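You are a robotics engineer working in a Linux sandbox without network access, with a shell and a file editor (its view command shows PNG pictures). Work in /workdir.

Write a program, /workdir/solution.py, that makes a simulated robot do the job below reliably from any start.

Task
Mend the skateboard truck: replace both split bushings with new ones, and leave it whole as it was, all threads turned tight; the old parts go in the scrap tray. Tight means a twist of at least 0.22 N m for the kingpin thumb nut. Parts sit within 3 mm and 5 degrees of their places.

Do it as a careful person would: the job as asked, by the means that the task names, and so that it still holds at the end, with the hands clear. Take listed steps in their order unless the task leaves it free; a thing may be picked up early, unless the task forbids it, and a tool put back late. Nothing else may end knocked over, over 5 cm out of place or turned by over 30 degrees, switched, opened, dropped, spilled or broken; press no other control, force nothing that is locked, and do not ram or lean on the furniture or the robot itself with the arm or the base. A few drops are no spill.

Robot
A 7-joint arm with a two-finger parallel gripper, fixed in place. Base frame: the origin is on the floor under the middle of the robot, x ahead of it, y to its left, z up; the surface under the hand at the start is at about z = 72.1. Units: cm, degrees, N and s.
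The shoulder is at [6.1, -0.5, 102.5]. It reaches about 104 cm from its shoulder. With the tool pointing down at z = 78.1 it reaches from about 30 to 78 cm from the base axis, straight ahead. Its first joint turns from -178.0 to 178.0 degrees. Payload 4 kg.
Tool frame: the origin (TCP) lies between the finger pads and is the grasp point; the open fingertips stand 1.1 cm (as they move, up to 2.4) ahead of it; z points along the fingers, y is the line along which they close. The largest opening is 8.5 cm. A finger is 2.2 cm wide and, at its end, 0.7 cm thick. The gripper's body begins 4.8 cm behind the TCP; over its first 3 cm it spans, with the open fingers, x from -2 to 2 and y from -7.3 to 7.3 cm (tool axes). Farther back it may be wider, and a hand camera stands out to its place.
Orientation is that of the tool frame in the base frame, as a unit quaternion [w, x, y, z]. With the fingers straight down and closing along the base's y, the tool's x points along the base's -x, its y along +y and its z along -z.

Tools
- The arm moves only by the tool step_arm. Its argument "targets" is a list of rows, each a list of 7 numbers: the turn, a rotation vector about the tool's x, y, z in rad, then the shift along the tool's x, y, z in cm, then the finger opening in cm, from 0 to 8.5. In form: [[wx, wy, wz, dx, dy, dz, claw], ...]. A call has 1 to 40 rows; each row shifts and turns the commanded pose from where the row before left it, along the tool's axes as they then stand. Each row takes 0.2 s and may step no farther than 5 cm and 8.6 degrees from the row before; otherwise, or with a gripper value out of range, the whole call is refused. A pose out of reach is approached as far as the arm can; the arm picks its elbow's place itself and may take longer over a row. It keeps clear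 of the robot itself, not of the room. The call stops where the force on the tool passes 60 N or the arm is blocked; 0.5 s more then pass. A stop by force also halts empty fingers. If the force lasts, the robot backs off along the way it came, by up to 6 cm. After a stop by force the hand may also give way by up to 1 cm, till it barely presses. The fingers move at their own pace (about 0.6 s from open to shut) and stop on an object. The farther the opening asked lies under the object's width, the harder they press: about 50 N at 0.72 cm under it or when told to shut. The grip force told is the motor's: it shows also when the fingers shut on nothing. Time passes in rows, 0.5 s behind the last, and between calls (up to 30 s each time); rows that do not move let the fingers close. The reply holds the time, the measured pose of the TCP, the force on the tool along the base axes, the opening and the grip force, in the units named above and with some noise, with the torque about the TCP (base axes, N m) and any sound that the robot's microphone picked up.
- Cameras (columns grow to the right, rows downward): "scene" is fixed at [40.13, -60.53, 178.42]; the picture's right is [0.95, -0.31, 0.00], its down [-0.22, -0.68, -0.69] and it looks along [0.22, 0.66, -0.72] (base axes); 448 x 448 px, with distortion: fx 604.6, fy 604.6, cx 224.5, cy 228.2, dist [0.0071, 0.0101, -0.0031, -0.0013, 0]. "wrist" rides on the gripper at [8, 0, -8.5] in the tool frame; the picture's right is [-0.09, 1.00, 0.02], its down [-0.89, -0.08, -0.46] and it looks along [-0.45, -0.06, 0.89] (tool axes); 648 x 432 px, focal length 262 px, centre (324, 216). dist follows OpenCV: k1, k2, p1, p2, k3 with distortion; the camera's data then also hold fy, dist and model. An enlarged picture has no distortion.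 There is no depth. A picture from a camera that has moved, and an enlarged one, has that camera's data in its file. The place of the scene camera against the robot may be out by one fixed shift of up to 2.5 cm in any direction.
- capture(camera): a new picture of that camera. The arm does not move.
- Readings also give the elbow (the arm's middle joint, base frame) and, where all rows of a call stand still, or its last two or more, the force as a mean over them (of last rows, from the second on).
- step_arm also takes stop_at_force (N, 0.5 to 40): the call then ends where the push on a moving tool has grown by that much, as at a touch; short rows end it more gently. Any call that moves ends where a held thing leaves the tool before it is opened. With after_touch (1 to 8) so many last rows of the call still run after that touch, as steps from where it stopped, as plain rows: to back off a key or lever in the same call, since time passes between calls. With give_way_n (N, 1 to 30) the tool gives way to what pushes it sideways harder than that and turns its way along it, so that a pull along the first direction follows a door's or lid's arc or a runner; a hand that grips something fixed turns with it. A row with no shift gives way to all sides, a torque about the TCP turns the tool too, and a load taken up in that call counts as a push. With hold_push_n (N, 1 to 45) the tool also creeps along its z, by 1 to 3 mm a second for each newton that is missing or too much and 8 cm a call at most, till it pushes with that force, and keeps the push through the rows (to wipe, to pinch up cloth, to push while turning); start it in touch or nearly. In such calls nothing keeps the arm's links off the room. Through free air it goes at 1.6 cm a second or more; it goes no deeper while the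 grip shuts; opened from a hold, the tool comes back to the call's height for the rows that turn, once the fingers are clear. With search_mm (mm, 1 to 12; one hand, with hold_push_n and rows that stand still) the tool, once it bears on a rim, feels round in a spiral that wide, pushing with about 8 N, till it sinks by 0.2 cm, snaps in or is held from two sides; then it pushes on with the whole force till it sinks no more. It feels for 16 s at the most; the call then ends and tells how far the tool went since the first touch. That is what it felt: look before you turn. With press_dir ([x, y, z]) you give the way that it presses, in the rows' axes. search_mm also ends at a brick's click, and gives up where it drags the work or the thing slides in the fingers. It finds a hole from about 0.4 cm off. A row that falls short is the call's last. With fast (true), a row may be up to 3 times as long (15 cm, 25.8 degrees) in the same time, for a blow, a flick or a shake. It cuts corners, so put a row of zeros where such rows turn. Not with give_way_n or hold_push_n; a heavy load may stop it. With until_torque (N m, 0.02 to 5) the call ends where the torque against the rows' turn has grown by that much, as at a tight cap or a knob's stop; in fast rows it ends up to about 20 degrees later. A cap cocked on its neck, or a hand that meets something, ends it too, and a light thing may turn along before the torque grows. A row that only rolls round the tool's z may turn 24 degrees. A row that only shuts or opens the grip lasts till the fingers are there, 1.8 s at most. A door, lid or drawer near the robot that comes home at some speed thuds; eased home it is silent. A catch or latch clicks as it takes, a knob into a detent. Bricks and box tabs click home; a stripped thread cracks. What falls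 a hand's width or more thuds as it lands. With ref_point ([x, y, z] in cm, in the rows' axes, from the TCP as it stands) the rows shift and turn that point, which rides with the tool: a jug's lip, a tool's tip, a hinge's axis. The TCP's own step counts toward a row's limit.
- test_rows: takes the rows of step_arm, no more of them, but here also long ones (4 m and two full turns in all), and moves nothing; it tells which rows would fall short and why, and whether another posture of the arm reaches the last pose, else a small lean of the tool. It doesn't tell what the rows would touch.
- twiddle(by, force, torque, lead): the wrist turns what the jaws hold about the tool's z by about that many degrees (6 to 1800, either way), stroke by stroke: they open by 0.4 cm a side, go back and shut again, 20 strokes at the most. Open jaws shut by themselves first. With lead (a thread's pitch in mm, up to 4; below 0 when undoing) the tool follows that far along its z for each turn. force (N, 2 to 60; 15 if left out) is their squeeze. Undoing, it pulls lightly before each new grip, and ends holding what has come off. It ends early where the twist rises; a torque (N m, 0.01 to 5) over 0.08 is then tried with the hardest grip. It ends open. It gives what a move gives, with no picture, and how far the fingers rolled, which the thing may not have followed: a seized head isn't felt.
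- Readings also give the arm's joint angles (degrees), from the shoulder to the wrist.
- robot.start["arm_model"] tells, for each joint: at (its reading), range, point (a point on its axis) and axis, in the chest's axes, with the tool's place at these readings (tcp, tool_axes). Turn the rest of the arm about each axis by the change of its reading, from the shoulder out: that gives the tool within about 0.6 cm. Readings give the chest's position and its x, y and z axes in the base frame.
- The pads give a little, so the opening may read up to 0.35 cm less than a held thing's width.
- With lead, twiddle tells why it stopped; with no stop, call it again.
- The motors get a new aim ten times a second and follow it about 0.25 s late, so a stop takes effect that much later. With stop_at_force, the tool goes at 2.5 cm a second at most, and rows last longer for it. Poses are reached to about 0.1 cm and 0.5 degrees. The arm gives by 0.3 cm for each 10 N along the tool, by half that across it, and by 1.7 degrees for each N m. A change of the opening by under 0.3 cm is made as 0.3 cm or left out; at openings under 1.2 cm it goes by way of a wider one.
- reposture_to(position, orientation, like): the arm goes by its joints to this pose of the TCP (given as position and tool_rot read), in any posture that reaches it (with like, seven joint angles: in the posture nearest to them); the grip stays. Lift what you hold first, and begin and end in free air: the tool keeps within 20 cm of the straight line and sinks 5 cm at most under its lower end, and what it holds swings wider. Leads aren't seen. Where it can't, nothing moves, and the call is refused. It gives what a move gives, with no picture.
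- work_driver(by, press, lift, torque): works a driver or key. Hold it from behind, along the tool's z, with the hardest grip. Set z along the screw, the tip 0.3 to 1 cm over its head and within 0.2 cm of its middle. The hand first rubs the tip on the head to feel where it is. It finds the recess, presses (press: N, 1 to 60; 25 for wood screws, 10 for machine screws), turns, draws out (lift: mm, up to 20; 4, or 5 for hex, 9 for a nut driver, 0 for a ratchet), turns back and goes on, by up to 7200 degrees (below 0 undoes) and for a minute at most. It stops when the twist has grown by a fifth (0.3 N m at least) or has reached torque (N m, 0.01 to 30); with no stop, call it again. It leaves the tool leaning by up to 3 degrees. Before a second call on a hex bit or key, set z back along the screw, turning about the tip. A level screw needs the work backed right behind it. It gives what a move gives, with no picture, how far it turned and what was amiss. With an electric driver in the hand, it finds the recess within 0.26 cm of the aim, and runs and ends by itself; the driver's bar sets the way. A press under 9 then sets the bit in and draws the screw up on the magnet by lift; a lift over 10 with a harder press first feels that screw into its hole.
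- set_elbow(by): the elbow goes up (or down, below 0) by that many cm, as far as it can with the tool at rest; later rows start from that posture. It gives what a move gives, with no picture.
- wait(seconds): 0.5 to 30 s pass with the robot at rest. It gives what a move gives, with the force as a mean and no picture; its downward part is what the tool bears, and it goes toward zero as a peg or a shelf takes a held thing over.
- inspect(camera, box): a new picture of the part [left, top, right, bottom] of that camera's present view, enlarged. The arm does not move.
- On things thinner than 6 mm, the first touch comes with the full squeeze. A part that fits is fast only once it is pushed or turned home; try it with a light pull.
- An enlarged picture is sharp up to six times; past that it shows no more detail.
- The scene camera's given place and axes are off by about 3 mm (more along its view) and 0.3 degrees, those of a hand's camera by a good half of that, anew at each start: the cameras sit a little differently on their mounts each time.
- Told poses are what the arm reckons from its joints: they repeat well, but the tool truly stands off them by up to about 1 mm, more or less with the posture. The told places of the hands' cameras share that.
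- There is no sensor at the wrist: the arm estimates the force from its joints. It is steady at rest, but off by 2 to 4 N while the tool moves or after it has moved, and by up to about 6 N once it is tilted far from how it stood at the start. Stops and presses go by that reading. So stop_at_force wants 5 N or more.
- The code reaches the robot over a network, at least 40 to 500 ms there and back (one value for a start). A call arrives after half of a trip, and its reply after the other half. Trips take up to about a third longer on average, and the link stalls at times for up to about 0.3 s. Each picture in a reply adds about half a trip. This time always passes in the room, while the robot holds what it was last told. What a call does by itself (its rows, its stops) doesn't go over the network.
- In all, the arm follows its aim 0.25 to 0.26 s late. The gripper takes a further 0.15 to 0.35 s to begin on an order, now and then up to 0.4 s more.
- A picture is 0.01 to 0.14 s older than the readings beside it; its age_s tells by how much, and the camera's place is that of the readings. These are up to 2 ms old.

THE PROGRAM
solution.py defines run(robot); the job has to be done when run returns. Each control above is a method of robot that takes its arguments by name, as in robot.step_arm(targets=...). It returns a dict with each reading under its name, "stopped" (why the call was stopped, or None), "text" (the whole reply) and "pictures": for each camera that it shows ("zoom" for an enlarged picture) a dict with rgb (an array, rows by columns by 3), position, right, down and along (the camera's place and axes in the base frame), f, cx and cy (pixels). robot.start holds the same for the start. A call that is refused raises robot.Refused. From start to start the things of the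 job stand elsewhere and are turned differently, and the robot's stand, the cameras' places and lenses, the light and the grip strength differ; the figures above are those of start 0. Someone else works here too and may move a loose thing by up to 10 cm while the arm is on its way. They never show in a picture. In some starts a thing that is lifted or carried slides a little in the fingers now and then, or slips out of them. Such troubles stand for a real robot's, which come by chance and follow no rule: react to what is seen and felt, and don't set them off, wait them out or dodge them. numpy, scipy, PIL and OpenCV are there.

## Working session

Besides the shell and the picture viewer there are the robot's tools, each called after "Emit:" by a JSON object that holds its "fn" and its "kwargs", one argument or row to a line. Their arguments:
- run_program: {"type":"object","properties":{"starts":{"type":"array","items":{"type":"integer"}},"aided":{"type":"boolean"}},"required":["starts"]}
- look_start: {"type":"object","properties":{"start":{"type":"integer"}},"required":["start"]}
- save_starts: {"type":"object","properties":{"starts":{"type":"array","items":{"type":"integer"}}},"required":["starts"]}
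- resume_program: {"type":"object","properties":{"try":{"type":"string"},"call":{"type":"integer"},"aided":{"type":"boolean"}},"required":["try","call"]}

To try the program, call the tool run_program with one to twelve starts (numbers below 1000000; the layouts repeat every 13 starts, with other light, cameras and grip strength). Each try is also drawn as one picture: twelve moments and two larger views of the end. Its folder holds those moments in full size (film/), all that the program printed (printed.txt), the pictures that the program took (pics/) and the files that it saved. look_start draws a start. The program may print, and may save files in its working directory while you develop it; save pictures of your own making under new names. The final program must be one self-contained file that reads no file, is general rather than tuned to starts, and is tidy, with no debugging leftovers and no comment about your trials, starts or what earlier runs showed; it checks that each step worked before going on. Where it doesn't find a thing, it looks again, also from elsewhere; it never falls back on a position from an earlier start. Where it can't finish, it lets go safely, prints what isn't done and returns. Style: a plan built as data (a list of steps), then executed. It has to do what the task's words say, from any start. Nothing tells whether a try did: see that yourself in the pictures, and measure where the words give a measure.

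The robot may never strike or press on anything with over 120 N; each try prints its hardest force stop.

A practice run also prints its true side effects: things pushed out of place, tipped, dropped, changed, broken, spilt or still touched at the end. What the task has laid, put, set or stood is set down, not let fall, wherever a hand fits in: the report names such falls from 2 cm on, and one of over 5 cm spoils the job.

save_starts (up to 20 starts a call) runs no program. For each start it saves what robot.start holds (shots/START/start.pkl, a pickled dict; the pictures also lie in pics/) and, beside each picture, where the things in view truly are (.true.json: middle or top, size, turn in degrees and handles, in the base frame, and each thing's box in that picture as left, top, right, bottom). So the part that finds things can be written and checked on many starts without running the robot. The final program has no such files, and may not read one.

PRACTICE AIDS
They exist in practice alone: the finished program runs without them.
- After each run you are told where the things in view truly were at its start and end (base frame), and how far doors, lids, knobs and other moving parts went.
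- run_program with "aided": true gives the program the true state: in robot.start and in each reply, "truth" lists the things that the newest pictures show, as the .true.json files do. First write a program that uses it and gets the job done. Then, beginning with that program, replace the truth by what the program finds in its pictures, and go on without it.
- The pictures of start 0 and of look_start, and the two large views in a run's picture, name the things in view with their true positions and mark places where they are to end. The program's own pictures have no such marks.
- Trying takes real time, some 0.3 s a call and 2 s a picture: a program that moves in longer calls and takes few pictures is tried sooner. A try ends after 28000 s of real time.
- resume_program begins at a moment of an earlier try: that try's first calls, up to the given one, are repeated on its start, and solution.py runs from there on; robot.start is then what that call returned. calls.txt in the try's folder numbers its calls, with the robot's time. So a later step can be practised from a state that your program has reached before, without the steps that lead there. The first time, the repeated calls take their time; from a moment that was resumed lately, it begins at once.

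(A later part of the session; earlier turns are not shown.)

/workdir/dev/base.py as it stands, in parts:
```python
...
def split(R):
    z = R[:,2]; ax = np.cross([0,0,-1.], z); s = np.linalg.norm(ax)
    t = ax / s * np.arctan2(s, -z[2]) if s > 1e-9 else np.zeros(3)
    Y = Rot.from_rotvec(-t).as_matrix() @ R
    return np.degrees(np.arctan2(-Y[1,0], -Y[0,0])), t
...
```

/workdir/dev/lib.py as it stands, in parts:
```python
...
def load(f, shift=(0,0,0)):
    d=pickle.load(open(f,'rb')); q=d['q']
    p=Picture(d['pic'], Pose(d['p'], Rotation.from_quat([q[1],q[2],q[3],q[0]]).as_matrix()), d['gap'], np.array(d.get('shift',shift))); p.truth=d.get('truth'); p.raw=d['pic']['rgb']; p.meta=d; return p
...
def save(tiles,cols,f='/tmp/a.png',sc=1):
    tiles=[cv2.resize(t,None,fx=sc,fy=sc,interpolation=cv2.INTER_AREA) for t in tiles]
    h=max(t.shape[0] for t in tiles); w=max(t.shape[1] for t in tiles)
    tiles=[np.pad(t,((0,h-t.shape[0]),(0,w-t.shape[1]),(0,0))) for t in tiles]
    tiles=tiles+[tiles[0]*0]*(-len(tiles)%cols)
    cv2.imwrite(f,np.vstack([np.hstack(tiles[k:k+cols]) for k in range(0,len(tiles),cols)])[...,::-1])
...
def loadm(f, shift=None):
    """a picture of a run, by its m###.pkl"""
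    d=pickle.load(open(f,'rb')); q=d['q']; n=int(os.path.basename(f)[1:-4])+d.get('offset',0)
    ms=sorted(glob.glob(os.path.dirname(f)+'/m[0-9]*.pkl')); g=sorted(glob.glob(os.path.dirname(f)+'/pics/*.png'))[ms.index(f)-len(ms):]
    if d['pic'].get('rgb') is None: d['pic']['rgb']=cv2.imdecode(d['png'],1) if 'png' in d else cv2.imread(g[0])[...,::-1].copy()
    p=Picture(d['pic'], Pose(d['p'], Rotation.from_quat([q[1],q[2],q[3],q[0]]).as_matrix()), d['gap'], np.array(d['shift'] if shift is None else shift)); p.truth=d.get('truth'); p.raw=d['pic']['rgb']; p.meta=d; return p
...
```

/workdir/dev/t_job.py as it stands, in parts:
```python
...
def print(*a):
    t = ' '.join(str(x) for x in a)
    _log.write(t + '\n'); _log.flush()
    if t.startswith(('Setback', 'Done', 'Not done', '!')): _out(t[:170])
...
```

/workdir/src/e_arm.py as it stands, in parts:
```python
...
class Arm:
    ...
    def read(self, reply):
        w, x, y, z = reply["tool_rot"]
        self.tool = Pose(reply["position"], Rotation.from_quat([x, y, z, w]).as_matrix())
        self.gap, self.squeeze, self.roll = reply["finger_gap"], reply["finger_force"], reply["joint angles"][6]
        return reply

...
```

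```bash
cd /workdir && cat > dev/lg.sh <<'EOF'
#!/bin/bash
# lg.sh run pattern before after
grep -B${3:-3} -A${4:-10} -m${5:-1} -- "$2" /workdir/runs/$1/log.txt | sed -E "s/stopped in row ([0-9]+): the force on the tool changed.*/TOUCH \1/; s/'stop_at_force': /f/; s/  +/ /g; s/\[ /[/g; s/ \]/]/g; s/ -?57\.[0-9]\]/]/g" | cut -c1-${W:-190}
EOF
chmod +x dev/lg.sh; dev/lg.sh 018_start1 "STEP fit the new lower" 0 140
```

```text
STEP fit the new lower bushing call 118
 .119 r12 t396 [24.27 55.39 81.51] J7 -35 [0.2 0.1] F [1.2, 0.0, 0.7] gap 3.93 0.0 
 .120 r10{f12} t399 [24.33 55.4 77.13] J7 -35 [0.6 -0.4] F [0.0, 0.8, 1.2] gap 3.93 0.0 
 M glimpse NEW_BUSHING [121] 0.80 [24.36 55.42 72.75] yaw 0.0 z [-0.3 -0.] | truck [-13.29 27.83 -7.03] yaw -38.3 z [-0.3 0.2] | err [0.06 0.02 0.15] y55.0 t0
 .122 r2 t400 [24.31 55.44 77.22] J7 -35 [0.1 -0.1] F [-0.3, 1.2, 0.6] gap 3.93 0.1 
 .123 r14{f10} t404 [24.3 55.43 74.59] J7 -34 [0.1 -0.1] F [-0.5, -0.4, 1.9] gap 3.93 0.2 
 .124 r2 t405 [24.42 55.45 74.65] J7 -35 [0.6 -0.3] F [-2.4, -0.4, 0.9] gap 3.93 0.1 
 .125 r2 t407 [24.43 55.45 74.67] J7 -35 [0.6 -0.3] F [-2.3, -0.4, 0.7] gap 2.37 18.4 
 .126 r5{f40} t408 [24.42 55.49 75.67] J7 -35 [0.6 -0.3] F [-0.6, -0.9, 0.0] gap 2.37 19.1 
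 M see_grip NEW_BUSHING [127] 0.80 [24.33 55.38 73.72] yaw 120.0 z [-0.2 0.3] | hand [0.04 -0.13 1.95] yaw -89.9 z [-0.2 -0.3] | err [0.03 -0.02 0.12] y55.0 t0
 .128 r34 t416 [52.02 41.5 88.28] J7 -80 [0. -0.3] F [-1.5, 0.4, -0.5] gap 2.37 18.4 
 .129 r3{f12} t418 [52.13 41.71 87.72] J7 -80 [-0.1 -0.2] F [-0.5, 0.5, -0.8] gap 2.37 19.0 
 M see_grip NEW_BUSHING [130] 0.83 [52.05 41.79 85.76] yaw 38.2 z [0.2 -0.3] | hand [0.01 -0.1 1.96] yaw -89.8 z [-0.3 -0.5] | err [-0.05 -0.01 0.06] y-27.0 t0
 .131 r2 t419 [52.11 41.71 87.74] J7 -80 [0.4 -0.5] F [-0.6, 0.1, -0.7] gap 2.37 18.8 
 .132 r31{f8} t426 [52.1 41.76 82.52] J7 -78 [0.4 -0.5] F [-2.3, -1.3, 6.8] gap 2.37 18.5 
 .133 r2 t428 [52.08 41.75 82.51] J7 -78 [0.3 -0.5] F [-0.9, 0.4, 0.5] gap 3.87 0.0 
 .134 r8 t430 [52.08 41.76 87.33] J7 -80 [0.4 -0.5] F [-1.0, -0.6, 0.4] gap 3.87 0.1 
 M glimpse NEW_BUSHING [135] 0.82 [52.03 41.8 80.47] yaw 38.3 z [0. 0.] | truck [0. -0. 0.69] yaw 0.0 z [0. -0.] | err [0.03 -0. -0.03] y-26.0 t0
STEP fit the hanger call 135
 .136 r30 t438 [40.56 27.57 82.37] J7 81 [-12.9 -10.1] F [1.2, -0.1, 0.7] gap 4.2 0.0 
 .137 r8{f12} t440 [40.49 27.55 78.8] J7 80 [-13. -10.1] F [-0.4, 0.2, 1.1] gap 4.2 0.0 
 M glimpse HANGER [138] 0.66 [37.66 29.15 74.49] yaw 127.9 z [12.8 9.9 55.] | truck [-19.11 -1.04 -5.29] yaw 89.7 z [16.2 -0.1 55.] | err [-0.74 -0.55 0.59] y38.0 t17
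 .139 r2 t442 [40.52 27.69 78.92] J7 80 [-12.7 -9.8] F [-1.3, -1.0, 0.7] gap 4.2 0.1 
 .140 r23{f10} t447 [39.58 26.88 74.92] J7 79 [-12.6 -9.8] F [0.3, -0.5, 0.1] gap 4.2 0.2 
 .141 r2 t449 [39.5 26.98 74.8] J7 79 [-12.9 -10.1] F [-0.3, -0.5, -0.1] gap 4.2 0.0 
 .142 r2 t450 [39.51 26.98 74.82] J7 79 [-12.9 -10.1] F [-0.2, -0.2, 0.3] gap 3.09 32.7 
 .143 r5{f40} t452 [39.55 26.95 75.81] J7 79 [-13.1 -10.1] F [-0.6, -0.1, -4.2] gap 3.09 32.6 
 M see_grip HANGER [144] 0.65 [37.64 29.08 75.45] yaw 127.6 z [13.2 10.1 54.8] | hand [-2.86 -0.1 0.41] yaw 0.3 z [-0. -0.1] | err [-0.76 -0.52 0.55] y38.0 t17
 .145 r23 t458 [47.73 42.42 89.08] J7 -2 [0.2 0.1] F [-0.4, -0.2, -4.4] gap 3.09 31.5 
 .146 r6{f12} t460 [47.98 42.46 86.56] J7 -3 [0. -0.1] F [-0.6, 0.4, -3.4] gap 3.09 32.0 
 M see_grip HANGER [147] 0.73 [50.17 44.32 86.13] yaw 38.0 z [0.6 0.3] | hand [-2.87 -0.12 0.4] yaw 0.3 z [0.6 -0.3] | err [-0.63 0.82 0.23] y-52.0 t1
 .148 r2 t461 [47.83 42.43 86.67] J7 -2 [0.6 -0.] F [-0.2, -0.3, -3.8] gap 3.09 31.7 
 .149 r24{f8} t467 [47.88 42.5 82.76] J7 -2 [0.9 0.3] F [0.1, -0.8, -0.7] gap 3.09 31.6 TOUCH 24
 .150 r2 t468 [47.88 42.51 82.78] J7 -2 [0.9 0.3] F [-0.2, -0.2, 1.4] gap 4.08 0.1 
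 .151 r8 t471 [47.83 42.45 87.73] J7 -3 [0.9 0.3] F [-0.1, 0.0, -0.9] gap 4.08 0.1 
 M glimpse HANGER [152] 0.72 [50.12 44.37 82.36] yaw 38.5 z [0.2 -0.3] | truck [0.1 3.2 2.58] yaw 0.3 z [-0.1 -0.4] | err [-0.58 0.77 0.26] y-52.0 t0
STEP fit the new upper bushing call 152
 .153 r18 t476 [24.03 61.66 81.47] J7 0 [0.7 0.1] F [-0.7, 0.4, 1.3] gap 4.08 0.0 
 .154 r10{f12} t479 [24.16 61.66 77.2] J7 1 [-0.2 -0.1] F [-0.4, -0.5, 1.2] gap 4.08 0.0 
 M glimpse NEW_BUSHING [155] 0.79 [24.19 61.7 72.72] yaw -0.0 z [-0.1 -0.] | truck [-9.53 32.87 -7.06] yaw -38.3 z [-0.1 0.1] | err [-0.01 0. 0.12] y2.0 t0
 .156 r2 t480 [24.21 61.78 77.15] J7 1 [0.3 -0.4] F [-0.1, -0.3, 1.5] gap 4.08 0.1 
 .157 r14{f10} t484 [24.16 61.58 74.51] J7 1 [0.5 -0.1] F [-0.4, 0.0, -0.4] gap 4.08 0.1 
 .158 r2 t485 [24.24 61.74 74.59] J7 1 [0.5 -0.1] F [-0.5, 0.3, -0.9] gap 4.08 0.1 
 .159 r2 t487 [24.22 61.73 74.59] J7 1 [0.5 -0.1] F [0.3, 0.2, -0.6] gap 2.28 19.5 
 .160 r5{f40} t488 [24.23 61.73 75.65] J7 1 [0.5 -0.1] F [-1.1, -0.9, -0.5] gap 2.28 19.5 
 M see_grip NEW_BUSHING [161] 0.82 [24.21 61.67 73.75] yaw 165.0 z [0.1 -0.2] | hand [-0. -0.07 1.9] yaw -90.4 z [-0.6 0.1] | err [0.01 -0.03 0.05] y2.0 t0
 .162 r37 t497 [52.1 41.78 88.2] J7 -80 [-0.5 -0.3] F [-1.0, 0.6, 0.2] gap 2.28 19.1 
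 .163 r3{f12} t498 [52.11 41.8 87.65] J7 -81 [-0.5 -0.3] F [0.0, -0.8, -0.1] gap 2.28 19.0 
 M see_grip NEW_BUSHING [164] 0.83 [52.06 41.84 85.77] yaw 38.2 z [0.3 -0.3] | hand [0.02 -0.05 1.88] yaw -90.4 z [-0.5 -0.3] | err [-0.04 0.04 0.07] y-124.0 t0
 .165 r2 t500 [52.13 41.8 87.67] J7 -81 [-0.5 -0.3] F [0.0, -0.7, -0.2] gap 2.28 19.0 
 .166 r21{f8} t505 [52.11 41.71 84.44] J7 -80 [-0.5 -0.3] F [0.7, 0.1, 1.3] gap 2.28 19.0 TOUCH 21
 .167 r2 t506 [52.11 41.71 84.44] J7 -80 [-0.5 -0.3] F [0.9, 0.2, 0.8] gap 3.93 0.1 
 .168 r6 t508 [52.14 41.76 87.76] J7 -81 [-0.5 -0.3] F [-0.1, -0.1, -0.5] gap 3.93 0.1 
 M glimpse NEW_BUSHING [169] 0.83 [52.02 41.8 82.47] yaw 38.3 z [0. -0.] | truck [0. 0. 2.69] yaw 0.0 z [0. -0.] | err [-0.08 -0. -0.03] y-124.0 t0
STEP set the thumb nut on the thread call 169
 .170 r28 t515 [49.62 14.31 81.58] J7 25 [-0.3 0.1] F [-1.3, 0.6, -0.1] gap 4.83 0.1 
 .171 r11{f12} t518 [49.51 14.29 76.83] J7 26 [-0.8 0.5] F [0.3, -0.5, 1.2] gap 4.83 0.0 
 M glimpse NUT [172] 0.86 [49.53 14.27 72.5] yaw 9.3 z [0.2 0.4] | truck [-19. -20.07 -7.28] yaw -28.9 z [0.4 0.2] | err [-0.07 -0.03 -0.] y-153.0 t0
 .173 r2 t520 [49.66 14.33 76.94] J7 25 [-0.3 0.1] F [-0.9, 0.1, 0.7] gap 4.83 0.1 
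 .174 r16{f10} t523 [49.5 14.22 74.07] J7 25 [-0.3 0.1] F [-0.1, -0.3, 0.6] gap 4.83 0.1 
 .175 r2 t524 [49.59 14.28 74.08] J7 26 [-0.8 0.5] F [-0.4, -0.2, -0.4] gap 4.83 0.0 
 .176 r2 t526 [49.58 14.29 74.07] J7 26 [-0.8 0.5] F [-0.3, 0.1, -0.2] gap 3.12 32.1 
 .177 r5{f40} t528 [49.53 14.28 75.02] J7 26 [-0.8 0.5] F [-0.2, 0.4, -1.5] gap 3.12 32.1 
 M see_grip NUT [178] 0.87 [49.51 14.26 73.46] yaw 154.0 z [0.2 0.2] | hand [-0. -0.02 1.56] yaw -90.1 z [0.9 -0.] | err [-0.09 -0.04 0.06] y-153.0 t0
 .179 r31 t535 [52.02 41.75 88.25] J7 -79 [1.1 0.5] F [-0.9, -0.4, 0.0] gap 3.12 31.3 
 .180 r3{f12} t537 [51.99 41.82 87.58] J7 -80 [0.7 0.6] F [0.9, 0.3, 0.2] gap 3.12 31.9 
 M see_grip NUT [181] 0.86 [52.04 41.86 86.03] yaw 60.2 z [-0.1 -0.4] | hand [-0.06 0.01 1.55] yaw -91.4 z [0.5 -0.2] | err [0.04 0.06 0.03] y115.0 t0
 .182 r2 t538 [52.04 41.77 87.58] J7 -81 [0.3 0.] F [-0.9, -0.3, 0.3] gap 3.12 32.1 
 .183 r9{f8} t541 [52. 41.81 86.59] J7 -80 [0.3 0.1] F [-0.5, -0.5, -0.3] gap 3.12 31.9 TOUCH 9
 .184 r2 t542 [52. 41.82 86.6] J7 -80 [0.3 0.1] F [-1.1, -0.7, -0.3] gap 4.8 0.0 
 .185 r5 t544 [51.99 41.79 89.41] J7 -81 [0.3 0.1] F [1.3, 0.2, -0.5] gap 4.8 0.1 
 M glimpse NUT [186] 0.85 [52.03 41.8 85.12] yaw 59.9 z [0. 0.] | truck [-0. -0. 5.34] yaw 21.7 z [0. 0.] | err [0.03 -0. 0.12] y114.0 t0
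STEP turn the thumb nut tight call 186
 .187 r3 t546 [52.04 41.84 90.19] J7 -81 [0.3 0.] F [-0.3, -0.2, 0.4] gap 4.8 0.0 
 .188 r3{f12} t547 [52.04 41.75 89.6] J7 -80 [-0.4 -0.1] F [0.6, -0.1, 0.5] gap 4.8 0.1 
 M glimpse NUT [189] 0.80 [52.02 41.8 85.09] yaw 60.2 z [-0. -0.] | truck [-0. 0. 5.31] yaw 21.9 z [-0.1 -0.] | err [0.02 -0. 0.09] y114.0 t0
 .190 r2 t549 [51.96 41.8 89.49] J7 -80 [0.3 0.1] F [0.3, 0.1, 1.0] gap 4.8 0.0 
 .191 r16{f10} t553 [51.97 41.87 86.57] J7 -80 [-0.3 -0.] F [-0.2, -0.1, 1.2] gap 4.8 0.1 
 .192 r2 t554 [52.09 41.8 86.7] J7 -79 [-0.2 0.1] F [0.0, 0.1, 0.6] gap 4.8 0.0 
 .193 r2 t556 [52.05 41.78 86.7] J7 -80 [-0.4 -0.1] F [-1.3, -0.7, 0.2] gap 3.09 32.0 
 .194 r8{'hold_push_n': 8} t558 [52.05 41.78 86.7] J7 -80 [-0.3 -0.] F [-2.6, -1.7, 8.8] gap 3.09 31.9 
 .195 twiddle{'by': 720, 'lead': 1.5, 'force': 25, 'torque': 0.45} t619 [52.02 41.82 86.46] J7 -86 [-0.4 -0.2] F [0.7, 0.4, 0.6] gap 4.59 0.0 ['fingers rolled: 720.0', 'strokes: 6']
 .196 r2 t621 [52.04 41.8 86.56] J7 -86 [0.1 -0.2] F [-0.2, 0.4, 0.2] gap 4.92 0.0 
 M glimpse NUT [197] 0.87 [52.02 41.8 84.78] yaw 60.1 z [-0. -0.] | truck [-0. -0. 5.] yaw 21.8 z [-0. 0.] | err [0.02 -0. 0.08] y114.0 t0
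 .198 r2 t622 [51.97 41.73 86.35] J7 -85 [0.1 -0.2] F [0.2, 0.2, 0.6] gap 4.92 0.1 
 .199 twiddle{'by': 720, 'lead': 1.5, 'force': 25, 'torque': 0.45} t683 [52.04 41.8 86.13] J7 -88 [-0.5 -0.9] F [-0.2, 1.2, 0.3] gap 4.59 0.0 ['fingers rolled: 720.0', 'strokes: 5']
 .200 r2 t685 [52.04 41.81 86.34] J7 -87 [0.3 0.3] F [-0.9, 0.7, 0.4] gap 4.92 0.1 
 M glimpse NUT [201] 0.77 [52.02 41.8 84.52] yaw 60.4 z [0. 0.] | truck [0. 0. 4.74] yaw 22.2 z [0.1 0.] | err [0.02 -0. 0.12] y114.0 t0
 .202 r2 t687 [52.05 41.82 86.33] J7 -87 [-0. -0.1] F [-0.5, 1.0, -0.9] gap 4.92 0.0 
 .203 twiddle{'by': 720, 'lead': 1.5, 'force': 25, 'torque': 0.45} t756 [52.04 41.83 86.14] J7 -35 [-0.1 -0.7] F [-0.5, -0.7, -0.4] gap 4.71 0.0 the twist at the wrist rose to the torque ask
 .204 r10 t759 [52.03 41.83 86.32] J7 -88 [0. -0.3] F [0.2, -0.5, 0.1] gap 4.71 0.0 
 M glimpse NUT [205] 0.82 [52.02 41.8 84.22] yaw 58.3 z [0. 0.] | truck [0. -0. 4.43] yaw 20.1 z [0. 0.] | err [0.02 -0. 0.12] y112.0 t0
 .206 r2 t761 [52.04 41.82 86.32] J7 -88 [0. -0.3] F [0.2, -0.4, 0.0] gap 4.71 0.0 
 .207 twiddle{'by': 720, 'lead': 1.5, 'force': 25, 'torque': 0.45} t773 [52.03 41.79 86.45] J7 -91 [0.2 -0.1] F [0.1, -0.7, 0.0] gap 4.71 0.1 the twist at the wrist rose to the torque asked 
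 .208 r2 t774 [51.99 41.79 86.29] J7 -87 [0.2 -0.1] F [0.6, -0.7, -0.4] gap 4.71 0.0 
 M glimpse NUT [209] 0.80 [52.03 41.8 84.21] yaw 57.9 z [0. 0.] | truck [0. -0. 4.43] yaw 19.7 z [0. 0.] | err [0.03 -0. 0.11] y112.0 t0
 .210 r2 t776 [52.09 41.8 86.39] J7 -87 [-0.3 0.1] F [-0.5, 0.9, -0.3] gap 4.71 0.1 
 .211 r3 t777 [52. 41.78 88.61] J7 -87 [-0.3 0.1] F [0.0, -0.6, -0.1] gap 4.71 0.0 
STEP check on the scrap tray call 211
 .212 r31 t784 [36.41 65.04 84.73] J7 -10 [9.8 21.9] F [0.6, -0.6, -0.5] gap 8.52 0.0 
 M glimpse SCRAP_TRAY [213] 0.82 [37.15 68.34 71.55] yaw -37.4 z [-0. -0.] | truck [4.76 30.05 -8.23] yaw -75.7 z [-0. 0.] | err [-0.05 -0.06 -1.45] y-38.0 t0
STEP check that the upper split bushing lies in it call 213
 .214 r3 t786 [36.9 66.43 85.92] J7 -9 [10.2 22.3] F [1.3, 0.5, 0.0] gap 8.52 0.0 
 M glimpse OLD_BUSHING [215] 0.76 [37.71 69.89 72.68] yaw -0.0 z [0.2 0.3] | truck [6.15 30.92 -7.1] yaw -38.3 z [0.3 0.1] | err [0.01 -0.01 0.08] y66.0 t0
STEP check that the lower split bushing lies in it call 215
 .216 r4 t788 [36.35 63.22 85.91] J7 -10 [9.8 22.] F [-0.1, -0.3, -0.9] gap 8.52 0.0 
 M glimpse OLD_BUSHING [217] 0.78 [37.18 66.54 72.7] yaw -0.0 z [0.1 0.3] | truck [3.67 28.62 -7.08] yaw -38.3 z [0.3 0.2] | err [-0.02 -0.06 0.1] y66.0 t0
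STEP take the hand away call 217
 .218 r19 t793 [42.26 32.84 101.1] J7 -1 [17.6 16.9] F [0.0, -0.5, -0.2] gap 8.52 0.0 
Done: both bushings are replaced, the nut is tight and the old ones lie in the scrap tray.
```

```bash
cd /workdir && dev/lg.sh 018_start0 "^Setback" 9 12; echo ------; dev/lg.sh 018_start8 "^Setback" 7 7 2
```

```text
 .96 r2 t428 [70.33 6.15 83.79] J7 2 [0. 0.5] F [0.3, 0.2, 1.5] gap 3.04 49.8 
 .97 r15{f40} t432 [70.31 6.11 87.85] J7 1 [0.2 0.3] F [2.0, 1.1, -1.6] gap 3.04 49.9 
 M see_grip HANGER [98] 0.77 [73.24 6.12 87.02] yaw -1.0 z [1.5 0.4] | hand [-2.95 -0.07 0.75] yaw -0.1 z [1.7 0.7] | err [0.04 0.92 0.32] y-91.0 t2
 .99 r24 t439 [54.27 -3.61 79.99] J7 90 [-17.9 0.4] F [2.4, -0.3, -2.6] gap 3.04 50.0 
 .100 r5{f12} t440 [54.4 -3.6 78.11] J7 90 [-18. 0.4] F [1.2, 0.3, -1.8] gap 3.04 49.4 
 M see_grip HANGER [101] 0.69 [54.14 -0.65 77.35] yaw 89.5 z [17.1 1.9 54.7] | hand [-2.98 -0.08 0.7] yaw -0.2 z [2.3 1.] | err [-0.86 0.05 0.55] y-1.0 t18
 .102 r3 t443 [54.41 -3.67 78.39] J7 90 [-17.4 0.1] F [1.4, 0.1, -2.4] gap 3.04 50.1 
 .103 r3{f12} t444 [54.33 -3.7 77.37] J7 90 [-17.8 0.7] F [0.7, 0.2, -1.7] gap 3.04 49.8 
 .104 r11{f7} t447 [54.4 -3.63 75.82] J7 90 [-17.5 0.2] F [-1.0, 0.4, 2.9] gap 3.0 49.8 
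Setback (lift off the hanger and lay it aside): it did not come to stand where it should
 .105 r7{f20} t449 [54.42 -3.63 76.53] J7 90 [-17.5 0.1] F [0.4, 0.3, -2.5] gap 3.0 49.5 
 M see_grip HANGER [106] 0.69 [54.17 -0.67 75.75] yaw 89.2 z [16.7 -0.3 54.8] | hand [-2.95 -0.05 0.83] yaw -0.6 z [-0.2 0.8] | err [-0.83 0.03 0.55] y-1.0 t17
 .107 r4 t452 [54.26 -3.65 77.91] J7 90 [-17.7 0.4] F [1.2, 1.1, -2.4] gap 3.0 49.7 
 M see_grip HANGER [108] 0.70 [54. -0.73 77.26] yaw 89.4 z [16.5 -0.4 54.9] | hand [-2.92 -0.08 0.72] yaw -0.7 z [-0. 1.3] | err [-0.9 -0.03 0.56] y0.0 t17
 .109 r3 t454 [54.38 -3.64 77.89] J7 90 [-17.6 0.7] F [0.5, -0.5, -2.4] gap 3.0 50.2 
 .110 r3{f12} t456 [54.38 -3.63 77.02] J7 90 [-17.8 0.1] F [-0.3, 0.5, -1.6] gap 3.0 50.5 
 .111 r12{f7} t458 [54.35 -3.68 75.82] J7 90 [-17.7 0.4] F [0.5, 1.7, -1.2] gap 3.0 49.6 TOUCH 10
 .112 r2 t460 [54.37 -3.68 75.85] J7 90 [-17.6 0.5] F [0.4, 1.6, 0.7] gap 4.07 0.1 
 .113 r6 t462 [55.57 -3.67 79.55] J7 90 [-17.6 0.5] F [0.3, 1.3, -1.1] gap 4.07 0.1 
 M glimpse HANGER [114] 0.71 [54.1 -0.71 75.09] yaw 89.4 z [16.9 -0.4 54.7] | truck [-18.99 -4. -5.32] yaw 90.6 z [16.9 -0. 54.7] | err [-0.9 -0.01 0.59] y0.0 t17
STEP scrap the lower split bushing call 114
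 .115 r32 t472 [73.2 2.86 89.29] J7 -83 [-0.1 -0.2] F [0.1, 1.1, 1.3] gap 4.07 0.0 
------
 .96 r23 t382 [46.87 2.15 80.29] J7 81 [-17.5 0.5] F [-0.8, -0.5, -1.7] gap 2.77 62.7 
 .97 r5{f12} t384 [46.86 2.22 78.45] J7 80 [-17.6 0.2] F [-2.6, 0.8, -1.6] gap 2.77 62.6 
 M see_grip HANGER [98] 0.68 [46.59 5.62 77.47] yaw 90.3 z [15.6 4.9 54.9] | hand [-3.48 -0.05 0.72] yaw -0.3 z [5.1 2.1 -57.] | err [-0.91 0.02 0.57] y-1.0 t16
 M see_grip HANGER [98] 0.72 [46.57 5.64 77.43] yaw 90.5 z [14.7 5.4 55.1] | hand [-3.5 -0.07 0.74] yaw -0.4 z [5.5 3. -57.] | err [-0.93 0.04 0.53] y-1.0 t16
 .99 r3 t386 [46.95 1.7 79.69] J7 81 [-17.8 0.6] F [-0.8, 3.5, -3.9] gap 2.77 62.6 
 .100 r3{f12} t388 [46.94 1.69 78.76] J7 81 [-17.9 0.2] F [-1.7, 0.7, -0.2] gap 2.77 62.6 
 .101 r11{f7} t390 [46.88 1.73 76.8] J7 81 [-17.8 0.9] F [-3.0, 0.3, 0.1] gap 2.72 62.7 
Setback (lift off the hanger and lay it aside): it did not come to stand where it should
 .102 r7{f20} t393 [46.88 1.73 77.82] J7 81 [-17.8 0.4] F [-1.1, -0.6, -3.5] gap 2.72 62.6 
 M see_grip HANGER [103] 0.72 [46.65 5.17 76.91] yaw 89.3 z [14.6 1.7 55.4] | hand [-3.47 -0.06 0.84] yaw -0.5 z [2. 3.3] | err [-0.95 -0.03 0.51] y-1.0 t15
 .104 r4 t395 [46.98 1.68 78.99] J7 81 [-20.1 0.8] F [-3.9, 0.1, -3.0] gap 2.72 62.6 
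 M see_grip HANGER [105] 0.75 [46.68 5.15 78.17] yaw 89.6 z [17.1 1.4 54.7] | hand [-3.49 -0.1 0.79] yaw -0.6 z [2.1 3.2] | err [-0.92 0.05 0.57] y-1.0 t18
 .106 r3 t397 [46.95 1.68 78.9] J7 82 [-20.9 0.3] F [-1.8, -0.1, -1.6] gap 2.72 63.0 
 .107 r3{f12} t398 [46.98 1.64 78.06] J7 81 [-20.5 0.7] F [-1.7, 0.9, -1.5] gap 2.72 62.6 
 .108 r12{f7} t401 [46.94 1.64 76.49] J7 82 [-20.5 0.9] F [-3.4, 1.0, 1.4] gap 2.72 62.8 TOUCH 11
--
 .137 r3{f12} t474 [65.68 5.63 89.48] J7 -81 [-0.2 -0.2] F [-0.8, 1.2, 3.4] gap 2.41 37.3 
 M see_grip NEW_BUSHING [138] 0.85 [65.65 5.66 87.] yaw -1.3 z [0. -0.2] | hand [0.03 -0.02 2.48] yaw -90.2 z [-0.2 -0.5] | err [-0.05 -0.04 0.1] y180.0 t1
 .139 r2 t476 [65.66 5.65 89.45] J7 -81 [-0. -0.6] F [-0.7, 0.2, 1.0] gap 2.41 36.8 
 .140 r30{f8} t483 [65.69 5.6 84.27] J7 -80 [-0. -0.6] F [-0.2, 0.7, 3.2] gap 2.41 37.4 TOUCH 29
 .141 r2 t484 [65.69 5.6 84.27] J7 -80 [-0. -0.6] F [-0.2, 0.7, 2.9] gap 3.89 0.1 
 .142 r7 t486 [65.65 5.62 89.01] J7 -81 [-0. -0.6] F [-0.7, 1.3, -0.3] gap 3.89 0.0 
 M glimpse NEW_BUSHING [143] 0.44 [65.66 5.64 81.74] yaw -1.5 z [0. 0.] | truck [0. 0. 0.72] yaw -0.0 z [0. 0.] | err [-0.04 -0.06 0.04] y179.0 t0
Setback (fit the new lower bushing): it is not to be seen on its seat
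 .144 r8{f20} t489 [65.65 5.66 92.04] J7 -82 [-0. -0.6] F [-0.4, 0.5, 0.1] gap 3.89 0.1 
 .145 r4 t491 [65.68 5.57 90.05] J7 -80 [0.1 0.4] F [-0.9, 0.0, 0.8] gap 3.89 0.1 
 .146 r4{f12} t492 [65.73 5.63 89.] J7 -80 [-0.2 -0.2] F [-1.4, 1.8, 2.6] gap 3.89 0.0 
 M glimpse NEW_BUSHING [147] 0.52 [65.66 5.63 81.75] yaw -1.5 z [0. -0.] | truck [0. -0. 0.73] yaw 0.0 z [0. -0.] | err [-0.04 -0.07 0.05] y179.0 t0
STEP fit the hanger call 147
 .148 r30 t500 [47.85 2.11 83.53] J7 80 [-16.8 0.3] F [0.6, 0.6, 1.3] gap 4.17 0.1 
 .149 r8{f12} t502 [47.85 2.13 80.07] J7 79 [-16.8 0.3] F [-0.1, 0.6, 4.0] gap 4.17 0.1 
```

```bash
cd /workdir && dev/lg.sh 018_start2 "STEP lift off" 0 24; echo; dev/lg.sh 018_start2 "STEP fit the new lower" 0 50 | grep -v "^ \.[0-9]* r[0-9]* "; echo -----;  dev/lg.sh 018_start6 "STEP scrap the lower" 0 12;  echo -----; dev/lg.sh 018_start9 "^Setback" 7 14
```

```text
STEP lift off the hanger and lay it aside call 85
 .86 r17 t387 [68.62 0.65 89.39] J7 2 [-0.2 0.2] F [-0.2, -0.7, -0.7] gap 4.16 0.1 
 .87 r5{f12} t389 [68.72 0.72 87.79] J7 1 [-0. -0.3] F [-0.5, 0.1, 0.0] gap 4.16 0.1 
 M glimpse HANGER [88] 0.76 [71.59 0.57 82.33] yaw -2.5 z [-0. -0.3] | truck [-0. 3.2 2.58] yaw 0.1 z [0. -0.3] | err [0.09 0.97 0.23] y-92.0 t0
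 .89 r2 t392 [68.62 0.69 87.75] J7 2 [0.5 0.3] F [-0.8, -0.3, 0.2] gap 4.16 0.1 
 .90 r24{f10} t397 [68.64 0.72 83.11] J7 2 [-0.2 0.7] F [-0.1, -0.5, 1.1] gap 4.16 0.0 
 .91 r2 t398 [68.65 0.73 83.15] J7 2 [0. 0.2] F [-0.2, -0.5, 1.0] gap 4.16 0.0 
 .92 r2 t400 [68.56 0.68 83.18] J7 2 [-0.2 0.1] F [-2.6, -1.1, 1.3] gap 2.92 81.0 
 .93 r15{f40} t404 [67.93 0.8 85.37] J7 2 [-2.2 0.2] F [-8.4, 0.5, -13.4] gap 2.09 80.7 
 M see_grip HANGER [94] 0.24 [71.2 0.7 84.41] yaw -3.6 z [1.7 -1.1] | hand [-3.3 -0.09 0.87] yaw 0.7 z [-0.5 -0.9] | err [-0.8 1.3 1.11] y-101.0 t20
 M see_grip HANGER [94] 0.34 [70.87 0.4 85.94] yaw -3.2 z [-30.9 4.3 48.1] | hand [-2.79 0.18 1.14] yaw 2.2 z [-32.9 2.2 -46.8] | err [-1.13 1. 2.64] y-101.0 t20
 .95 r22 t411 [53.49 -6.02 80.62] J7 87 [-12.6 0.3] F [-0.6, -1.4, -2.7] gap 1.73 80.4 
 .96 r8{f12} t413 [52.54 -5.83 77.33] J7 86 [-15.2 0.9] F [-0.2, 0.3, -2.8] gap 1.73 80.8 
 M see_grip HANGER [97] 0.17 [52.19 -2.59 76.53] yaw 87.7 z [14.6 -2.6 55.3] | hand [-3.19 -0.23 1.] yaw -0.9 z [-1.7 0.5] | err [-1.01 -1.89 1.13] y-2.0 t27
 M see_grip HANGER [97] 0.32 [52.17 -1.64 76.07] yaw 86.2 z [11.8 -10.8 55.] | hand [-3.86 -0.2 2.08] yaw -1.1 z [-10. 2.9 -56.3] | err [-1.03 -0.94 0.67] y-2.0 t27
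 .98 r3 t416 [52.5 -5.74 77.37] J7 86 [-14.6 0.8] F [-0.1, 0.3, -2.9] gap 1.73 81.0 
 .99 r3{f12} t418 [52.5 -5.9 76.58] J7 86 [-14.7 0.9] F [-0.5, 0.1, -0.5] gap 1.73 80.7 
 .100 r12{f7} t420 [52.61 -5.76 75.3] J7 86 [-14.4 0.4] F [-0.1, -1.0, 0.5] gap 1.73 80.8 TOUCH 10
 .101 r2 t422 [52.53 -5.78 75.28] J7 86 [-14.9 0.3] F [0.0, -0.7, -0.2] gap 4.09 0.1 
 .102 r6 t424 [53.52 -5.81 78.9] J7 86 [-14.8 0.3] F [-0.2, -0.5, -0.4] gap 4.09 0.0 
 M glimpse HANGER [103] 0.31 [52.24 -0.87 74.47] yaw 95.8 z [18.3 2.9 54.2] | truck [-19.27 0.89 -5.28] yaw 98.4 z [18.1 3.7 54.2] | err [-0.86 -0.37 0.57] y-1.0 t17
 .104 r22 t432 [50.95 -3.3 99.18] J7 5 [24.1 -1.3] F [0.4, 0.4, 1.0] gap 8.51 0.0 
 .106 r6 t453 [50.04 -7.18 94.25] J7 27 [24.3 -0.2] F [0.5, 0.3, 0.4] gap 8.51 0.2 
 .108 r8 t456 [50.19 4.87 94.26] J7 -10 [24.3 0.] F [-0.1, -0.8, 0.3] gap 8.51 0.1 
 M sightings HANGER [109, 107] 0.67 [52.11 -0.55 74.36] yaw 89.0 z [17.7 -0.2 54.5] | truck [-19.41 1.2 -5.38] yaw 91.6 z [17.7 0.6 54.5] | err [-0.99 -0.05 0.46] y-1.0 t17

STEP fit the new lower bushing call 124
 .126 r11{f12} t510 [54.72 19.96 77.07] J7 -52 [-0.1 0.] F [-0.1, 0.1, 0.3] gap 3.89 0.2 
 M glimpse NEW_BUSHING [127] 0.82 [54.73 20.02 72.68] yaw -0.0 z [-0.1 -0.] | truck [-17.73 21.86 -7.07] yaw 2.6 z [-0.1 -0.] | err [0.03 -0.08 0.08] y-16.0 t0
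 .129 r14{f10} t515 [54.75 20.1 74.61] J7 -52 [0. -0.5] F [-0.2, -0.2, 0.4] gap 3.89 0.0 
 .132 r5{f40} t520 [54.71 19.96 75.58] J7 -51 [0.4 0.1] F [-0.9, 0.1, -0.3] gap 2.32 70.4 
 M see_grip NEW_BUSHING [133] 0.84 [54.7 20. 73.7] yaw 45.0 z [-0.5 -0.1] | hand [-0.01 -0.04 1.88] yaw -90.3 z [-0.1 0.1] | err [0.1 -0.1 0.1] y-15.0 t0
 .135 r3{f12} t530 [71.43 -2.6 87.73] J7 -78 [0.3 -0.2] F [0.6, -0.2, -0.3] gap 2.32 70.7 
 M see_grip NEW_BUSHING [136] 0.83 [71.44 -2.63 85.83] yaw -2.5 z [-0.4 -0.1] | hand [-0. 0.03 1.9] yaw -90.3 z [-0. -0.2] | err [0.04 -0.13 0.13] y-63.0 t0
 .138 r30{f8} t539 [71.42 -2.65 82.4] J7 -77 [-0.2 -0.3] F [0.6, -0.2, 1.0] gap 2.32 70.6 TOUCH 30
 M glimpse NEW_BUSHING [141] 0.87 [71.45 -2.63 80.43] yaw -2.6 z [0. -0.] | truck [0. -0. 0.69] yaw 0.0 z [0. -0.] | err [0.05 -0.03 0.03] y-62.0 t0
STEP fit the hanger call 141
 .143 r8{f12} t553 [53.49 -3.57 78.8] J7 85 [-17.6 0.3] F [-0.4, 0.2, -0.4] gap 4.19 0.0 
 M glimpse HANGER [144] 0.74 [52.14 -0.52 74.43] yaw 89.0 z [15.7 -0.2 55.1] | truck [-19.38 1.23 -5.32] yaw 91.6 z [15.7 0.5 55.1] | err [-0.96 -0.02 0.53] y-1.0 t17
 .146 r22{f10} t562 [52.17 -3.48 74.74] J7 84 [-15.5 0.] F [-0.5, -0.3, 0.5] gap 4.19 0.0 
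Setback (fit the hanger): the fingers missed it
 .150 r7{f20} t569 [53.01 -3.49 77.67] J7 85 [-15.6 0.4] F [-1.4, -1.1, -1.0] gap 2.88 0.0 
 M sightings HANGER [156, 154] 0.68 [51.97 1.59 74.39] yaw 87.3 z [17.5 -0.9 54.5] | truck [-19.65 3.33 -5.36] yaw 89.9 z [17.5 -0.1 54.5] | err [-0.93 -0.01 0.49] y-3.0 t17
 M glimpse NEW_BUSHING [158] 0.83 [60.33 12.03 72.63] yaw 0.0 z [0.1 -0.] | truck [-11.77 14.13 -7.12] yaw 2.6 z [0.1 -0.] | err [0.03 -0.07 0.03] y99.0 t0
 M glimpse SPARES_TRAY [160] 0.80 [58.47 16.92 71.51] yaw 133.5 z [-0. -0.] | truck [-13.85 18.94 -8.24] yaw 136.1 z [-0. -0.] | err [0.07 -0.08 -0.59] y-46.0 t0
 .162 r8{f12} t616 [53.29 -1.36 78.73] J7 78 [-17.6 0.8] F [-0.5, -0.1, 0.0] gap 4.09 0.0 
 M glimpse HANGER [163] 0.74 [51.99 1.63 74.42] yaw 87.4 z [15.8 -0.7 55.1] | truck [-19.63 3.37 -5.33] yaw 90.0 z [15.8 0.1 55.1] | err [-0.91 0.03 0.52] y-3.0 t17
 .165 r23{f10} t624 [52. -1.37 74.79] J7 77 [-15.9 0.7] F [0.0, 0.5, 0.4] gap 4.09 0.0 
Setback (fit the hanger): the fingers missed it
 .169 r7{f20} t631 [52.76 -1.34 77.66] J7 78 [-15.6 0.5] F [-0.6, -1.2, -0.8] gap 2.88 0.0 
 M sightings HANGER [175, 173] 0.69 [51.76 3.88 74.39] yaw 85.6 z [15.6 -1.3 55.1] | truck [-19.96 5.61 -5.36] yaw 88.2 z [15.6 -0.6 55.1] | err [-0.94 -0.02 0.49] y-4.0 t17
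-----
STEP scrap the lower split bushing call 109
 .110 r19 t428 [51.78 49. 88.26] J7 -84 [-0.2 -0.2] F [0.8, 0.3, 1.3] gap 3.93 0.1 
 .111 r3{f12} t429 [51.76 49.03 87.48] J7 -84 [0. -0.3] F [1.0, 0.1, -0.5] gap 3.93 0.0 
 M glimpse OLD_BUSHING [112] 0.41 [51.75 49.06 80.17] yaw 43.9 z [-0. -0.] | truck [0. 0. 0.81] yaw 0.0 z [-0. -0.] | err [0.05 -0.04 0.17] y-46.0 t0
 .113 r3 t430 [51.75 49.07 88.34] J7 -84 [0. 0.1] F [0.5, 0.2, -1.9] gap 3.93 0.1 
 .114 r3{f12} t431 [51.73 49.13 87.4] J7 -84 [0.1 0.2] F [1.0, 0.6, 0.4] gap 3.93 0.0 
 M glimpse OLD_BUSHING [115] 0.48 [51.75 49.06 80.13] yaw 43.9 z [-0. -0.] | truck [-0. 0. 0.77] yaw -0.0 z [-0. -0.] | err [0.05 -0.04 0.13] y-46.0 t0
 .116 r18 t436 [50.66 48.27 89.71] J7 5 [16.4 17.7] F [-0.2, -0.4, -1.5] gap 8.52 0.1 
 .118 r7 t439 [41.41 45.46 88.67] J7 12 [12.9 20.5] F [1.5, -0.5, -0.6] gap 8.52 0.1 
 .120 r8 t441 [31.16 51.75 88.82] J7 -5 [12.9 20.5] F [1.5, 0.1, -0.4] gap 8.52 0.1 
 M sightings OLD_BUSHING [121, 119] 0.12 [37.44 50.87 77.5] yaw -59.3 z [-29.9 48.7 -4.] | truck [-9.06 11.22 -1.85] yaw -103.1 z [12.2 55.8 -4.] | err [-14.26 1.77 -2.5] y-46.0 t0
 .122 r10 t444 [45.92 50.27 88.54] J7 -0 [16. 17.7] F [-0.4, 0.6, -2.3] gap 8.52 0.0 
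 .124 r8 t447 [54.45 42.07 88.76] J7 13 [16.6 17.8] F [-0.2, 0.5, -1.0] gap 8.52 0.0 
-----
 M see_grip NEW_BUSHING [179] 0.83 [71.91 19.02 85.49] yaw 5.3 z [0.2 -0.2] | hand [0.2 0.02 2.] yaw -89.5 z [-5.1 -2.2 -57.] | err [-0.09 -0.08 -0.01] y-58.0 t0
 .180 r2 t595 [72.15 19.19 87.5] J7 -100 [-4.7 -2.8] F [-0.3, -0.3, -1.4] gap 2.45 73.3 
 .181 r21{f8} t599 [72.2 19.19 85.08] J7 -96 [-4.9 -3.] F [-2.0, -0.8, -1.6] gap 2.39 73.4 TOUCH 15
 .182 r11{f20} t602 [72.23 19.14 84.22] J7 -94 [-4.7 -2.8] F [-10.6, -2.9, 14.1] gap 2.39 73.0 
 .183 r2 t604 [72.22 19.16 84.14] J7 -94 [-4.7 -2.8] F [-1.2, 0.2, -0.3] gap 3.97 0.1 
 .184 r6 t606 [72.42 19.32 86.54] J7 -100 [-4.7 -2.7] F [-1.4, -1.0, -2.2] gap 3.97 0.0 
 M glimpse NEW_BUSHING [185] 0.40 [71.99 19.07 82.2] yaw 5.1 z [0. -0.] | truck [0. 0. 2.73] yaw 0.0 z [0. -0.] | err [-0.11 -0.13 0.] y-58.0 t0
Setback (fit the new upper bushing): it is not to be seen on its seat
 .186 r8{f20} t608 [72.42 19.33 86.52] J7 -100 [-4.7 -2.7] F [-1.3, -0.9, -2.1] gap 3.97 0.1 ['out of reach, approached as far as the arm can: row 1 (row 1: joint 4 at its end (1 is at the s
Setback (fit the new upper bushing): a pose was out of reach
 .187 r8{f20} t609 [72.35 19.33 87.8] J7 -101 [-4.3 -2.7] F [-1.5, 0.1, -1.6] gap 3.97 0.0 ['out of reach, approached as far as the arm can: row 4 (row 4: joint 4 at its end (1 is at the sho
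Setback (fit the new upper bushing): a pose was out of reach
 .188 r8{f20} t611 [72.24 19.35 89.01] J7 -100 [-4. -2.5] F [-1.3, 0.0, -1.1] gap 3.97 0.0 ['out of reach, approached as far as the arm can: row 4 (row 4: joint 4 at its end (1 is at the sho
Setback (fit the new upper bushing): a pose was out of reach
 .189 r3 t613 [72. 19.07 88.53] J7 -85 [0. -0.2] F [-1.2, 0.9, 0.2] gap 3.97 0.0 
 .190 r4{f12} t614 [72. 19.03 87.49] J7 -84 [0. -0.2] F [-0.4, -0.6, 1.1] gap 3.97 0.1 
 M glimpse NEW_BUSHING [191] 0.48 [71.99 19.07 82.26] yaw 5.1 z [0. 0.] | truck [-0. 0. 2.79] yaw 0.0 z [0. 0.] | err [-0.11 -0.13 0.06] y-58.0 t0
 .192 r19 t620 [66.62 16.96 89.55] J7 43 [23.4 6.8] F [-1.5, -0.1, 0.2] gap 8.49 0.1 
 .194 r7 t624 [68.71 23.77 87.77] J7 34 [23. 7.1] F [-1.9, -1.3, 0.2] gap 8.49 0.0 
 .196 r9 t627 [71.98 12.12 87.75] J7 47 [23.4 6.7] F [-2.8, -0.8, 1.2] gap 8.49 0.0 
 M sightings NEW_BUSHING [197, 195] 0.00 [75.32 20.77 75.18] yaw -0.0 z [-0.5 -3.3] | truck [3.47 1.4 -4.3] yaw -5.1 z [-0.8 -3.3] | err [3.32 1.67 -5.02] y-5.0 t0
 .198 r4 t630 [69.77 13.58 88.49] J7 48 [23.2 7.4] F [-1.3, 0.2, 0.5] gap 8.49 0.3 
```

```bash
cd /workdir && python3 -c "
import json,glob
for f in sorted(glob.glob('shots/0/pics/*.true.json'))[:1]:
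    d=json.load(open(f))
    for t in (d if isinstance(d,list) else d.get('things',d)): print(t)
" | cut -c1-400; dev/lg.sh 018_start2 "^Setback" 4 0 4; for s in 0 1 2 6 8 9; do echo s$s; dev/lg.sh 018_start$s "see_grip HANGER" 1 0 9 | grep -v "^--" | sed -E 's/.*(gap.*)/\1/; s/.*HANGER \[[0-9]*\] ([0-9.]*).*\| (hand.*)\|.*/\1 \2/' | paste - - | head -6; done
```

```text
{'name': 'barrel bushing', 'centre': [58.9, 24.2, 73.2], 'size': [2.4, 2.3, 1.4], 'yaw': 16.0, 'tilt': 0, 'foot_top_z': [72.5, 73.9], 'box': [178, 273, 189, 285]}
{'name': 'wheeled truck hanger', 'centre': [73.2, 5.1, 82.7], 'size': [7.8, 20.8, 6.2], 'yaw': -91.0, 'tilt': 0, 'foot_top_z': [79.6, 85.8], 'box': [221, 272, 328, 325]}
{'name': 'barrel bushing', 'centre': [57.0, 19.6, 73.2], 'size': [2.4, 2.3, 1.4], 'yaw': -124.0, 'tilt': 0, 'foot_top_z': [72.5, 73.9], 'box': [175, 290, 186, 303]}
{'name': 'kingpin thumb nut', 'centre': [73.1, 2.9, 84.7], 'size': [3.2, 3.2, 1.9], 'yaw': -91.0, 'tilt': 0, 'foot_top_z': [83.8, 85.7], 'box': [273, 296, 289, 313]}
{'name': 'split bushing', 'centre': [73.1, 2.9, 83.1], 'size': [2.4, 2.3, 1.4], 'yaw': -91.0, 'tilt': 0, 'foot_top_z': [82.4, 83.8], 'box': [273, 311, 287, 317]}
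{'name': 'scrap tray inside', 'top': [80.8, 26.8, 72.5], 'size': [12.8, 9.8], 'yaw': -75.0}
{'name': 'spares tray', 'centre': [58.2, 20.1, 72.7], 'size': [15.0, 10.0, 1.2], 'yaw': -93.0, 'tilt': 0, 'foot_top_z': [72.1, 73.3], 'box': [157, 265, 216, 327]}
 .145 r2 t556 [53.3 -3.48 78.77] J7 85 [-15.8 -0.1] F [-0.8, 0.3, -1.0] gap 4.19 0.0 
 .146 r22{f10} t562 [52.17 -3.48 74.74] J7 84 [-15.5 0.] F [-0.5, -0.3, 0.5] gap 4.19 0.0 
 .147 r2 t563 [52.19 -3.43 74.79] J7 84 [-15.5 0.5] F [-0.8, -0.6, 0.2] gap 4.19 0.0 
 .148 r2 t565 [52.24 -3.46 74.86] J7 84 [-15.2 0.5] F [-0.8, -1.6, 3.4] gap 1.73 80.4 
Setback (fit the hanger): the fingers missed it
--
 .164 r2 t618 [53.14 -1.36 78.82] J7 78 [-15.4 0.7] F [-0.6, -0.5, -0.4] gap 4.09 0.0 
 .165 r23{f10} t624 [52. -1.37 74.79] J7 77 [-15.9 0.7] F [0.0, 0.5, 0.4] gap 4.09 0.0 
 .166 r2 t625 [51.97 -1.27 74.8] J7 77 [-15.9 0.7] F [-0.2, 0.3, 0.4] gap 4.09 0.1 
 .167 r2 t627 [52.01 -1.3 74.89] J7 77 [-15.6 0.5] F [0.0, -1.1, 2.4] gap 1.73 81.1 
Setback (fit the hanger): the fingers missed it
--
 .183 r2 t679 [52.86 0.9 78.83] J7 71 [-15.7 1.4] F [-0.4, 0.1, -0.3] gap 4.09 0.1 
 .184 r23{f10} t685 [51.74 0.96 74.74] J7 69 [-15.5 0.8] F [0.2, -0.3, -0.1] gap 4.09 0.1 
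 .185 r2 t686 [51.62 0.93 74.73] J7 70 [-15.7 1.4] F [0.2, 0.0, 0.1] gap 4.09 0.0 
 .186 r2 t688 [51.67 0.93 74.76] J7 70 [-15.9 1.2] F [0.6, -0.2, -0.3] gap 1.73 80.4 
Setback (fit the hanger): the fingers missed it
--
 .202 r2 t740 [52.68 3.16 78.78] J7 66 [-15.6 0.9] F [-0.3, 0.3, -0.5] gap 4.09 0.1 
 .203 r22{f10} t746 [51.46 3.27 74.75] J7 65 [-15.8 1.4] F [-0.2, -0.1, -0.3] gap 4.09 0.0 
 .204 r2 t747 [51.53 3.16 74.77] J7 65 [-15.8 1.4] F [-0.2, 0.0, -0.3] gap 4.09 0.1 
 .205 r2 t749 [51.57 3.15 74.85] J7 65 [-15.8 1.4] F [-0.9, -1.0, 3.5] gap 1.73 80.5 
Setback (fit the hanger): the fingers missed it
s0
gap 3.04 49.9 	0.77 hand [-2.95 -0.07 0.75] yaw -0.1 z [1.7 0.7] 
gap 3.04 49.4 	0.69 hand [-2.98 -0.08 0.7] yaw -0.2 z [2.3 1.] 
gap 3.0 49.5 	0.69 hand [-2.95 -0.05 0.83] yaw -0.6 z [-0.2 0.8] 
gap 3.0 49.7 	0.70 hand [-2.92 -0.08 0.72] yaw -0.7 z [-0. 1.3] 
gap 3.0 50.1 	0.67 hand [-2.92 -0.06 0.42] yaw 0.2 z [-0.4 0.2] 
gap 3.0 49.5 	0.76 hand [-2.97 -0.04 0.37] yaw -0.3 z [0.6 0.6] 
s1
gap 3.03 31.8 	0.73 hand [-2.94 -0.11 0.91] yaw 0.6 z [0.4 0.6] 
gap 3.03 31.6 	0.69 hand [-2.96 -0.11 0.86] yaw 0.5 z [1.2 1.] 
gap 3.09 32.6 	0.65 hand [-2.86 -0.1 0.41] yaw 0.3 z [-0. -0.1] 
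gap 3.09 32.0 	0.73 hand [-2.87 -0.12 0.4] yaw 0.3 z [0.6 -0.3] 
s2
gap 2.09 80.7 	0.24 hand [-3.3 -0.09 0.87] yaw 0.7 z [-0.5 -0.9] 
0.34 hand [-2.79 0.18 1.14] yaw 2.2 z [-32.9 2.2 -46.8] 	gap 1.73 80.8 
0.17 hand [-3.19 -0.23 1.] yaw -0.9 z [-1.7 0.5] 	0.32 hand [-3.86 -0.2 2.08] yaw -1.1 z [-10. 2.9 -56.3] 
s6
gap 2.75 87.0 	0.37 hand [-3.39 -0.17 0.92] yaw -0.7 z [-0.2 -4.] 
0.40 hand [-3.09 -0.14 1.52] yaw -0.7 z [-4. -1.7] 	gap 1.72 87.3 
0.18 hand [-3.39 0. 0.76] yaw 0.6 z [1.3 -1.2] 	0.30 hand [-3.75 -0.09 2.39] yaw 0.7 z [-13.8 1.2 -55.6] 
s8
gap 3.08 62.4 	0.77 hand [-2.9 -0.06 0.84] yaw 0.4 z [-0.3 0.9] 
gap 2.77 62.6 	0.68 hand [-3.48 -0.05 0.72] yaw -0.3 z [5.1 2.1 -57.] 
0.72 hand [-3.5 -0.07 0.74] yaw -0.4 z [5.5 3. -57.] 	gap 2.72 62.6 
0.72 hand [-3.47 -0.06 0.84] yaw -0.5 z [2. 3.3] 	gap 2.72 62.6 
0.75 hand [-3.49 -0.1 0.79] yaw -0.6 z [2.1 3.2] 	gap 3.0 62.5 
0.71 hand [-2.96 -0.06 0.39] yaw 0.5 z [-0.1 -0.2] 	gap 3.0 62.7 
s9
gap 3.01 75.3 	0.73 hand [-2.98 -0.05 0.38] yaw 0.3 z [0.1 0.2] 
gap 3.01 75.3 	0.72 hand [-2.96 -0.07 0.37] yaw 0.2 z [0.4 0.6] 
gap 3.01 75.5 	0.69 hand [-3. -0.06 0.52] yaw 0.4 z [0.3 -0.3] 
gap 3.01 75.7 	0.74 hand [-3.01 -0.07 0.46] yaw 0.5 z [0.6 -0.4] 
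```

```bash
cd /workdir && cat > /tmp/v.py <<'EOF'
exec(open('/workdir/dev/lib.py').read())
fs=sys.argv[3:]
T=[]
for a in fs:
    r,n=a.split(':'); p=loadm('/workdir/runs/%s/m%03d.pkl'%(r,int(n))); im=np.ascontiguousarray(p.raw); im=cv2.resize(im,(648,432),interpolation=cv2.INTER_AREA); cv2.putText(im,a,(5,15),0,.5,(255,255,0),1); T.append(im)
save(T,int(sys.argv[1]),sc=float(sys.argv[2]))
EOF
cp /tmp/v.py dev/v.py; python3 dev/v.py 3 .7 018_start2:88 018_start2:94 018_start2:97 018_start6:112 018_start8:143 018_start9:191
```

```text
(no output)
```

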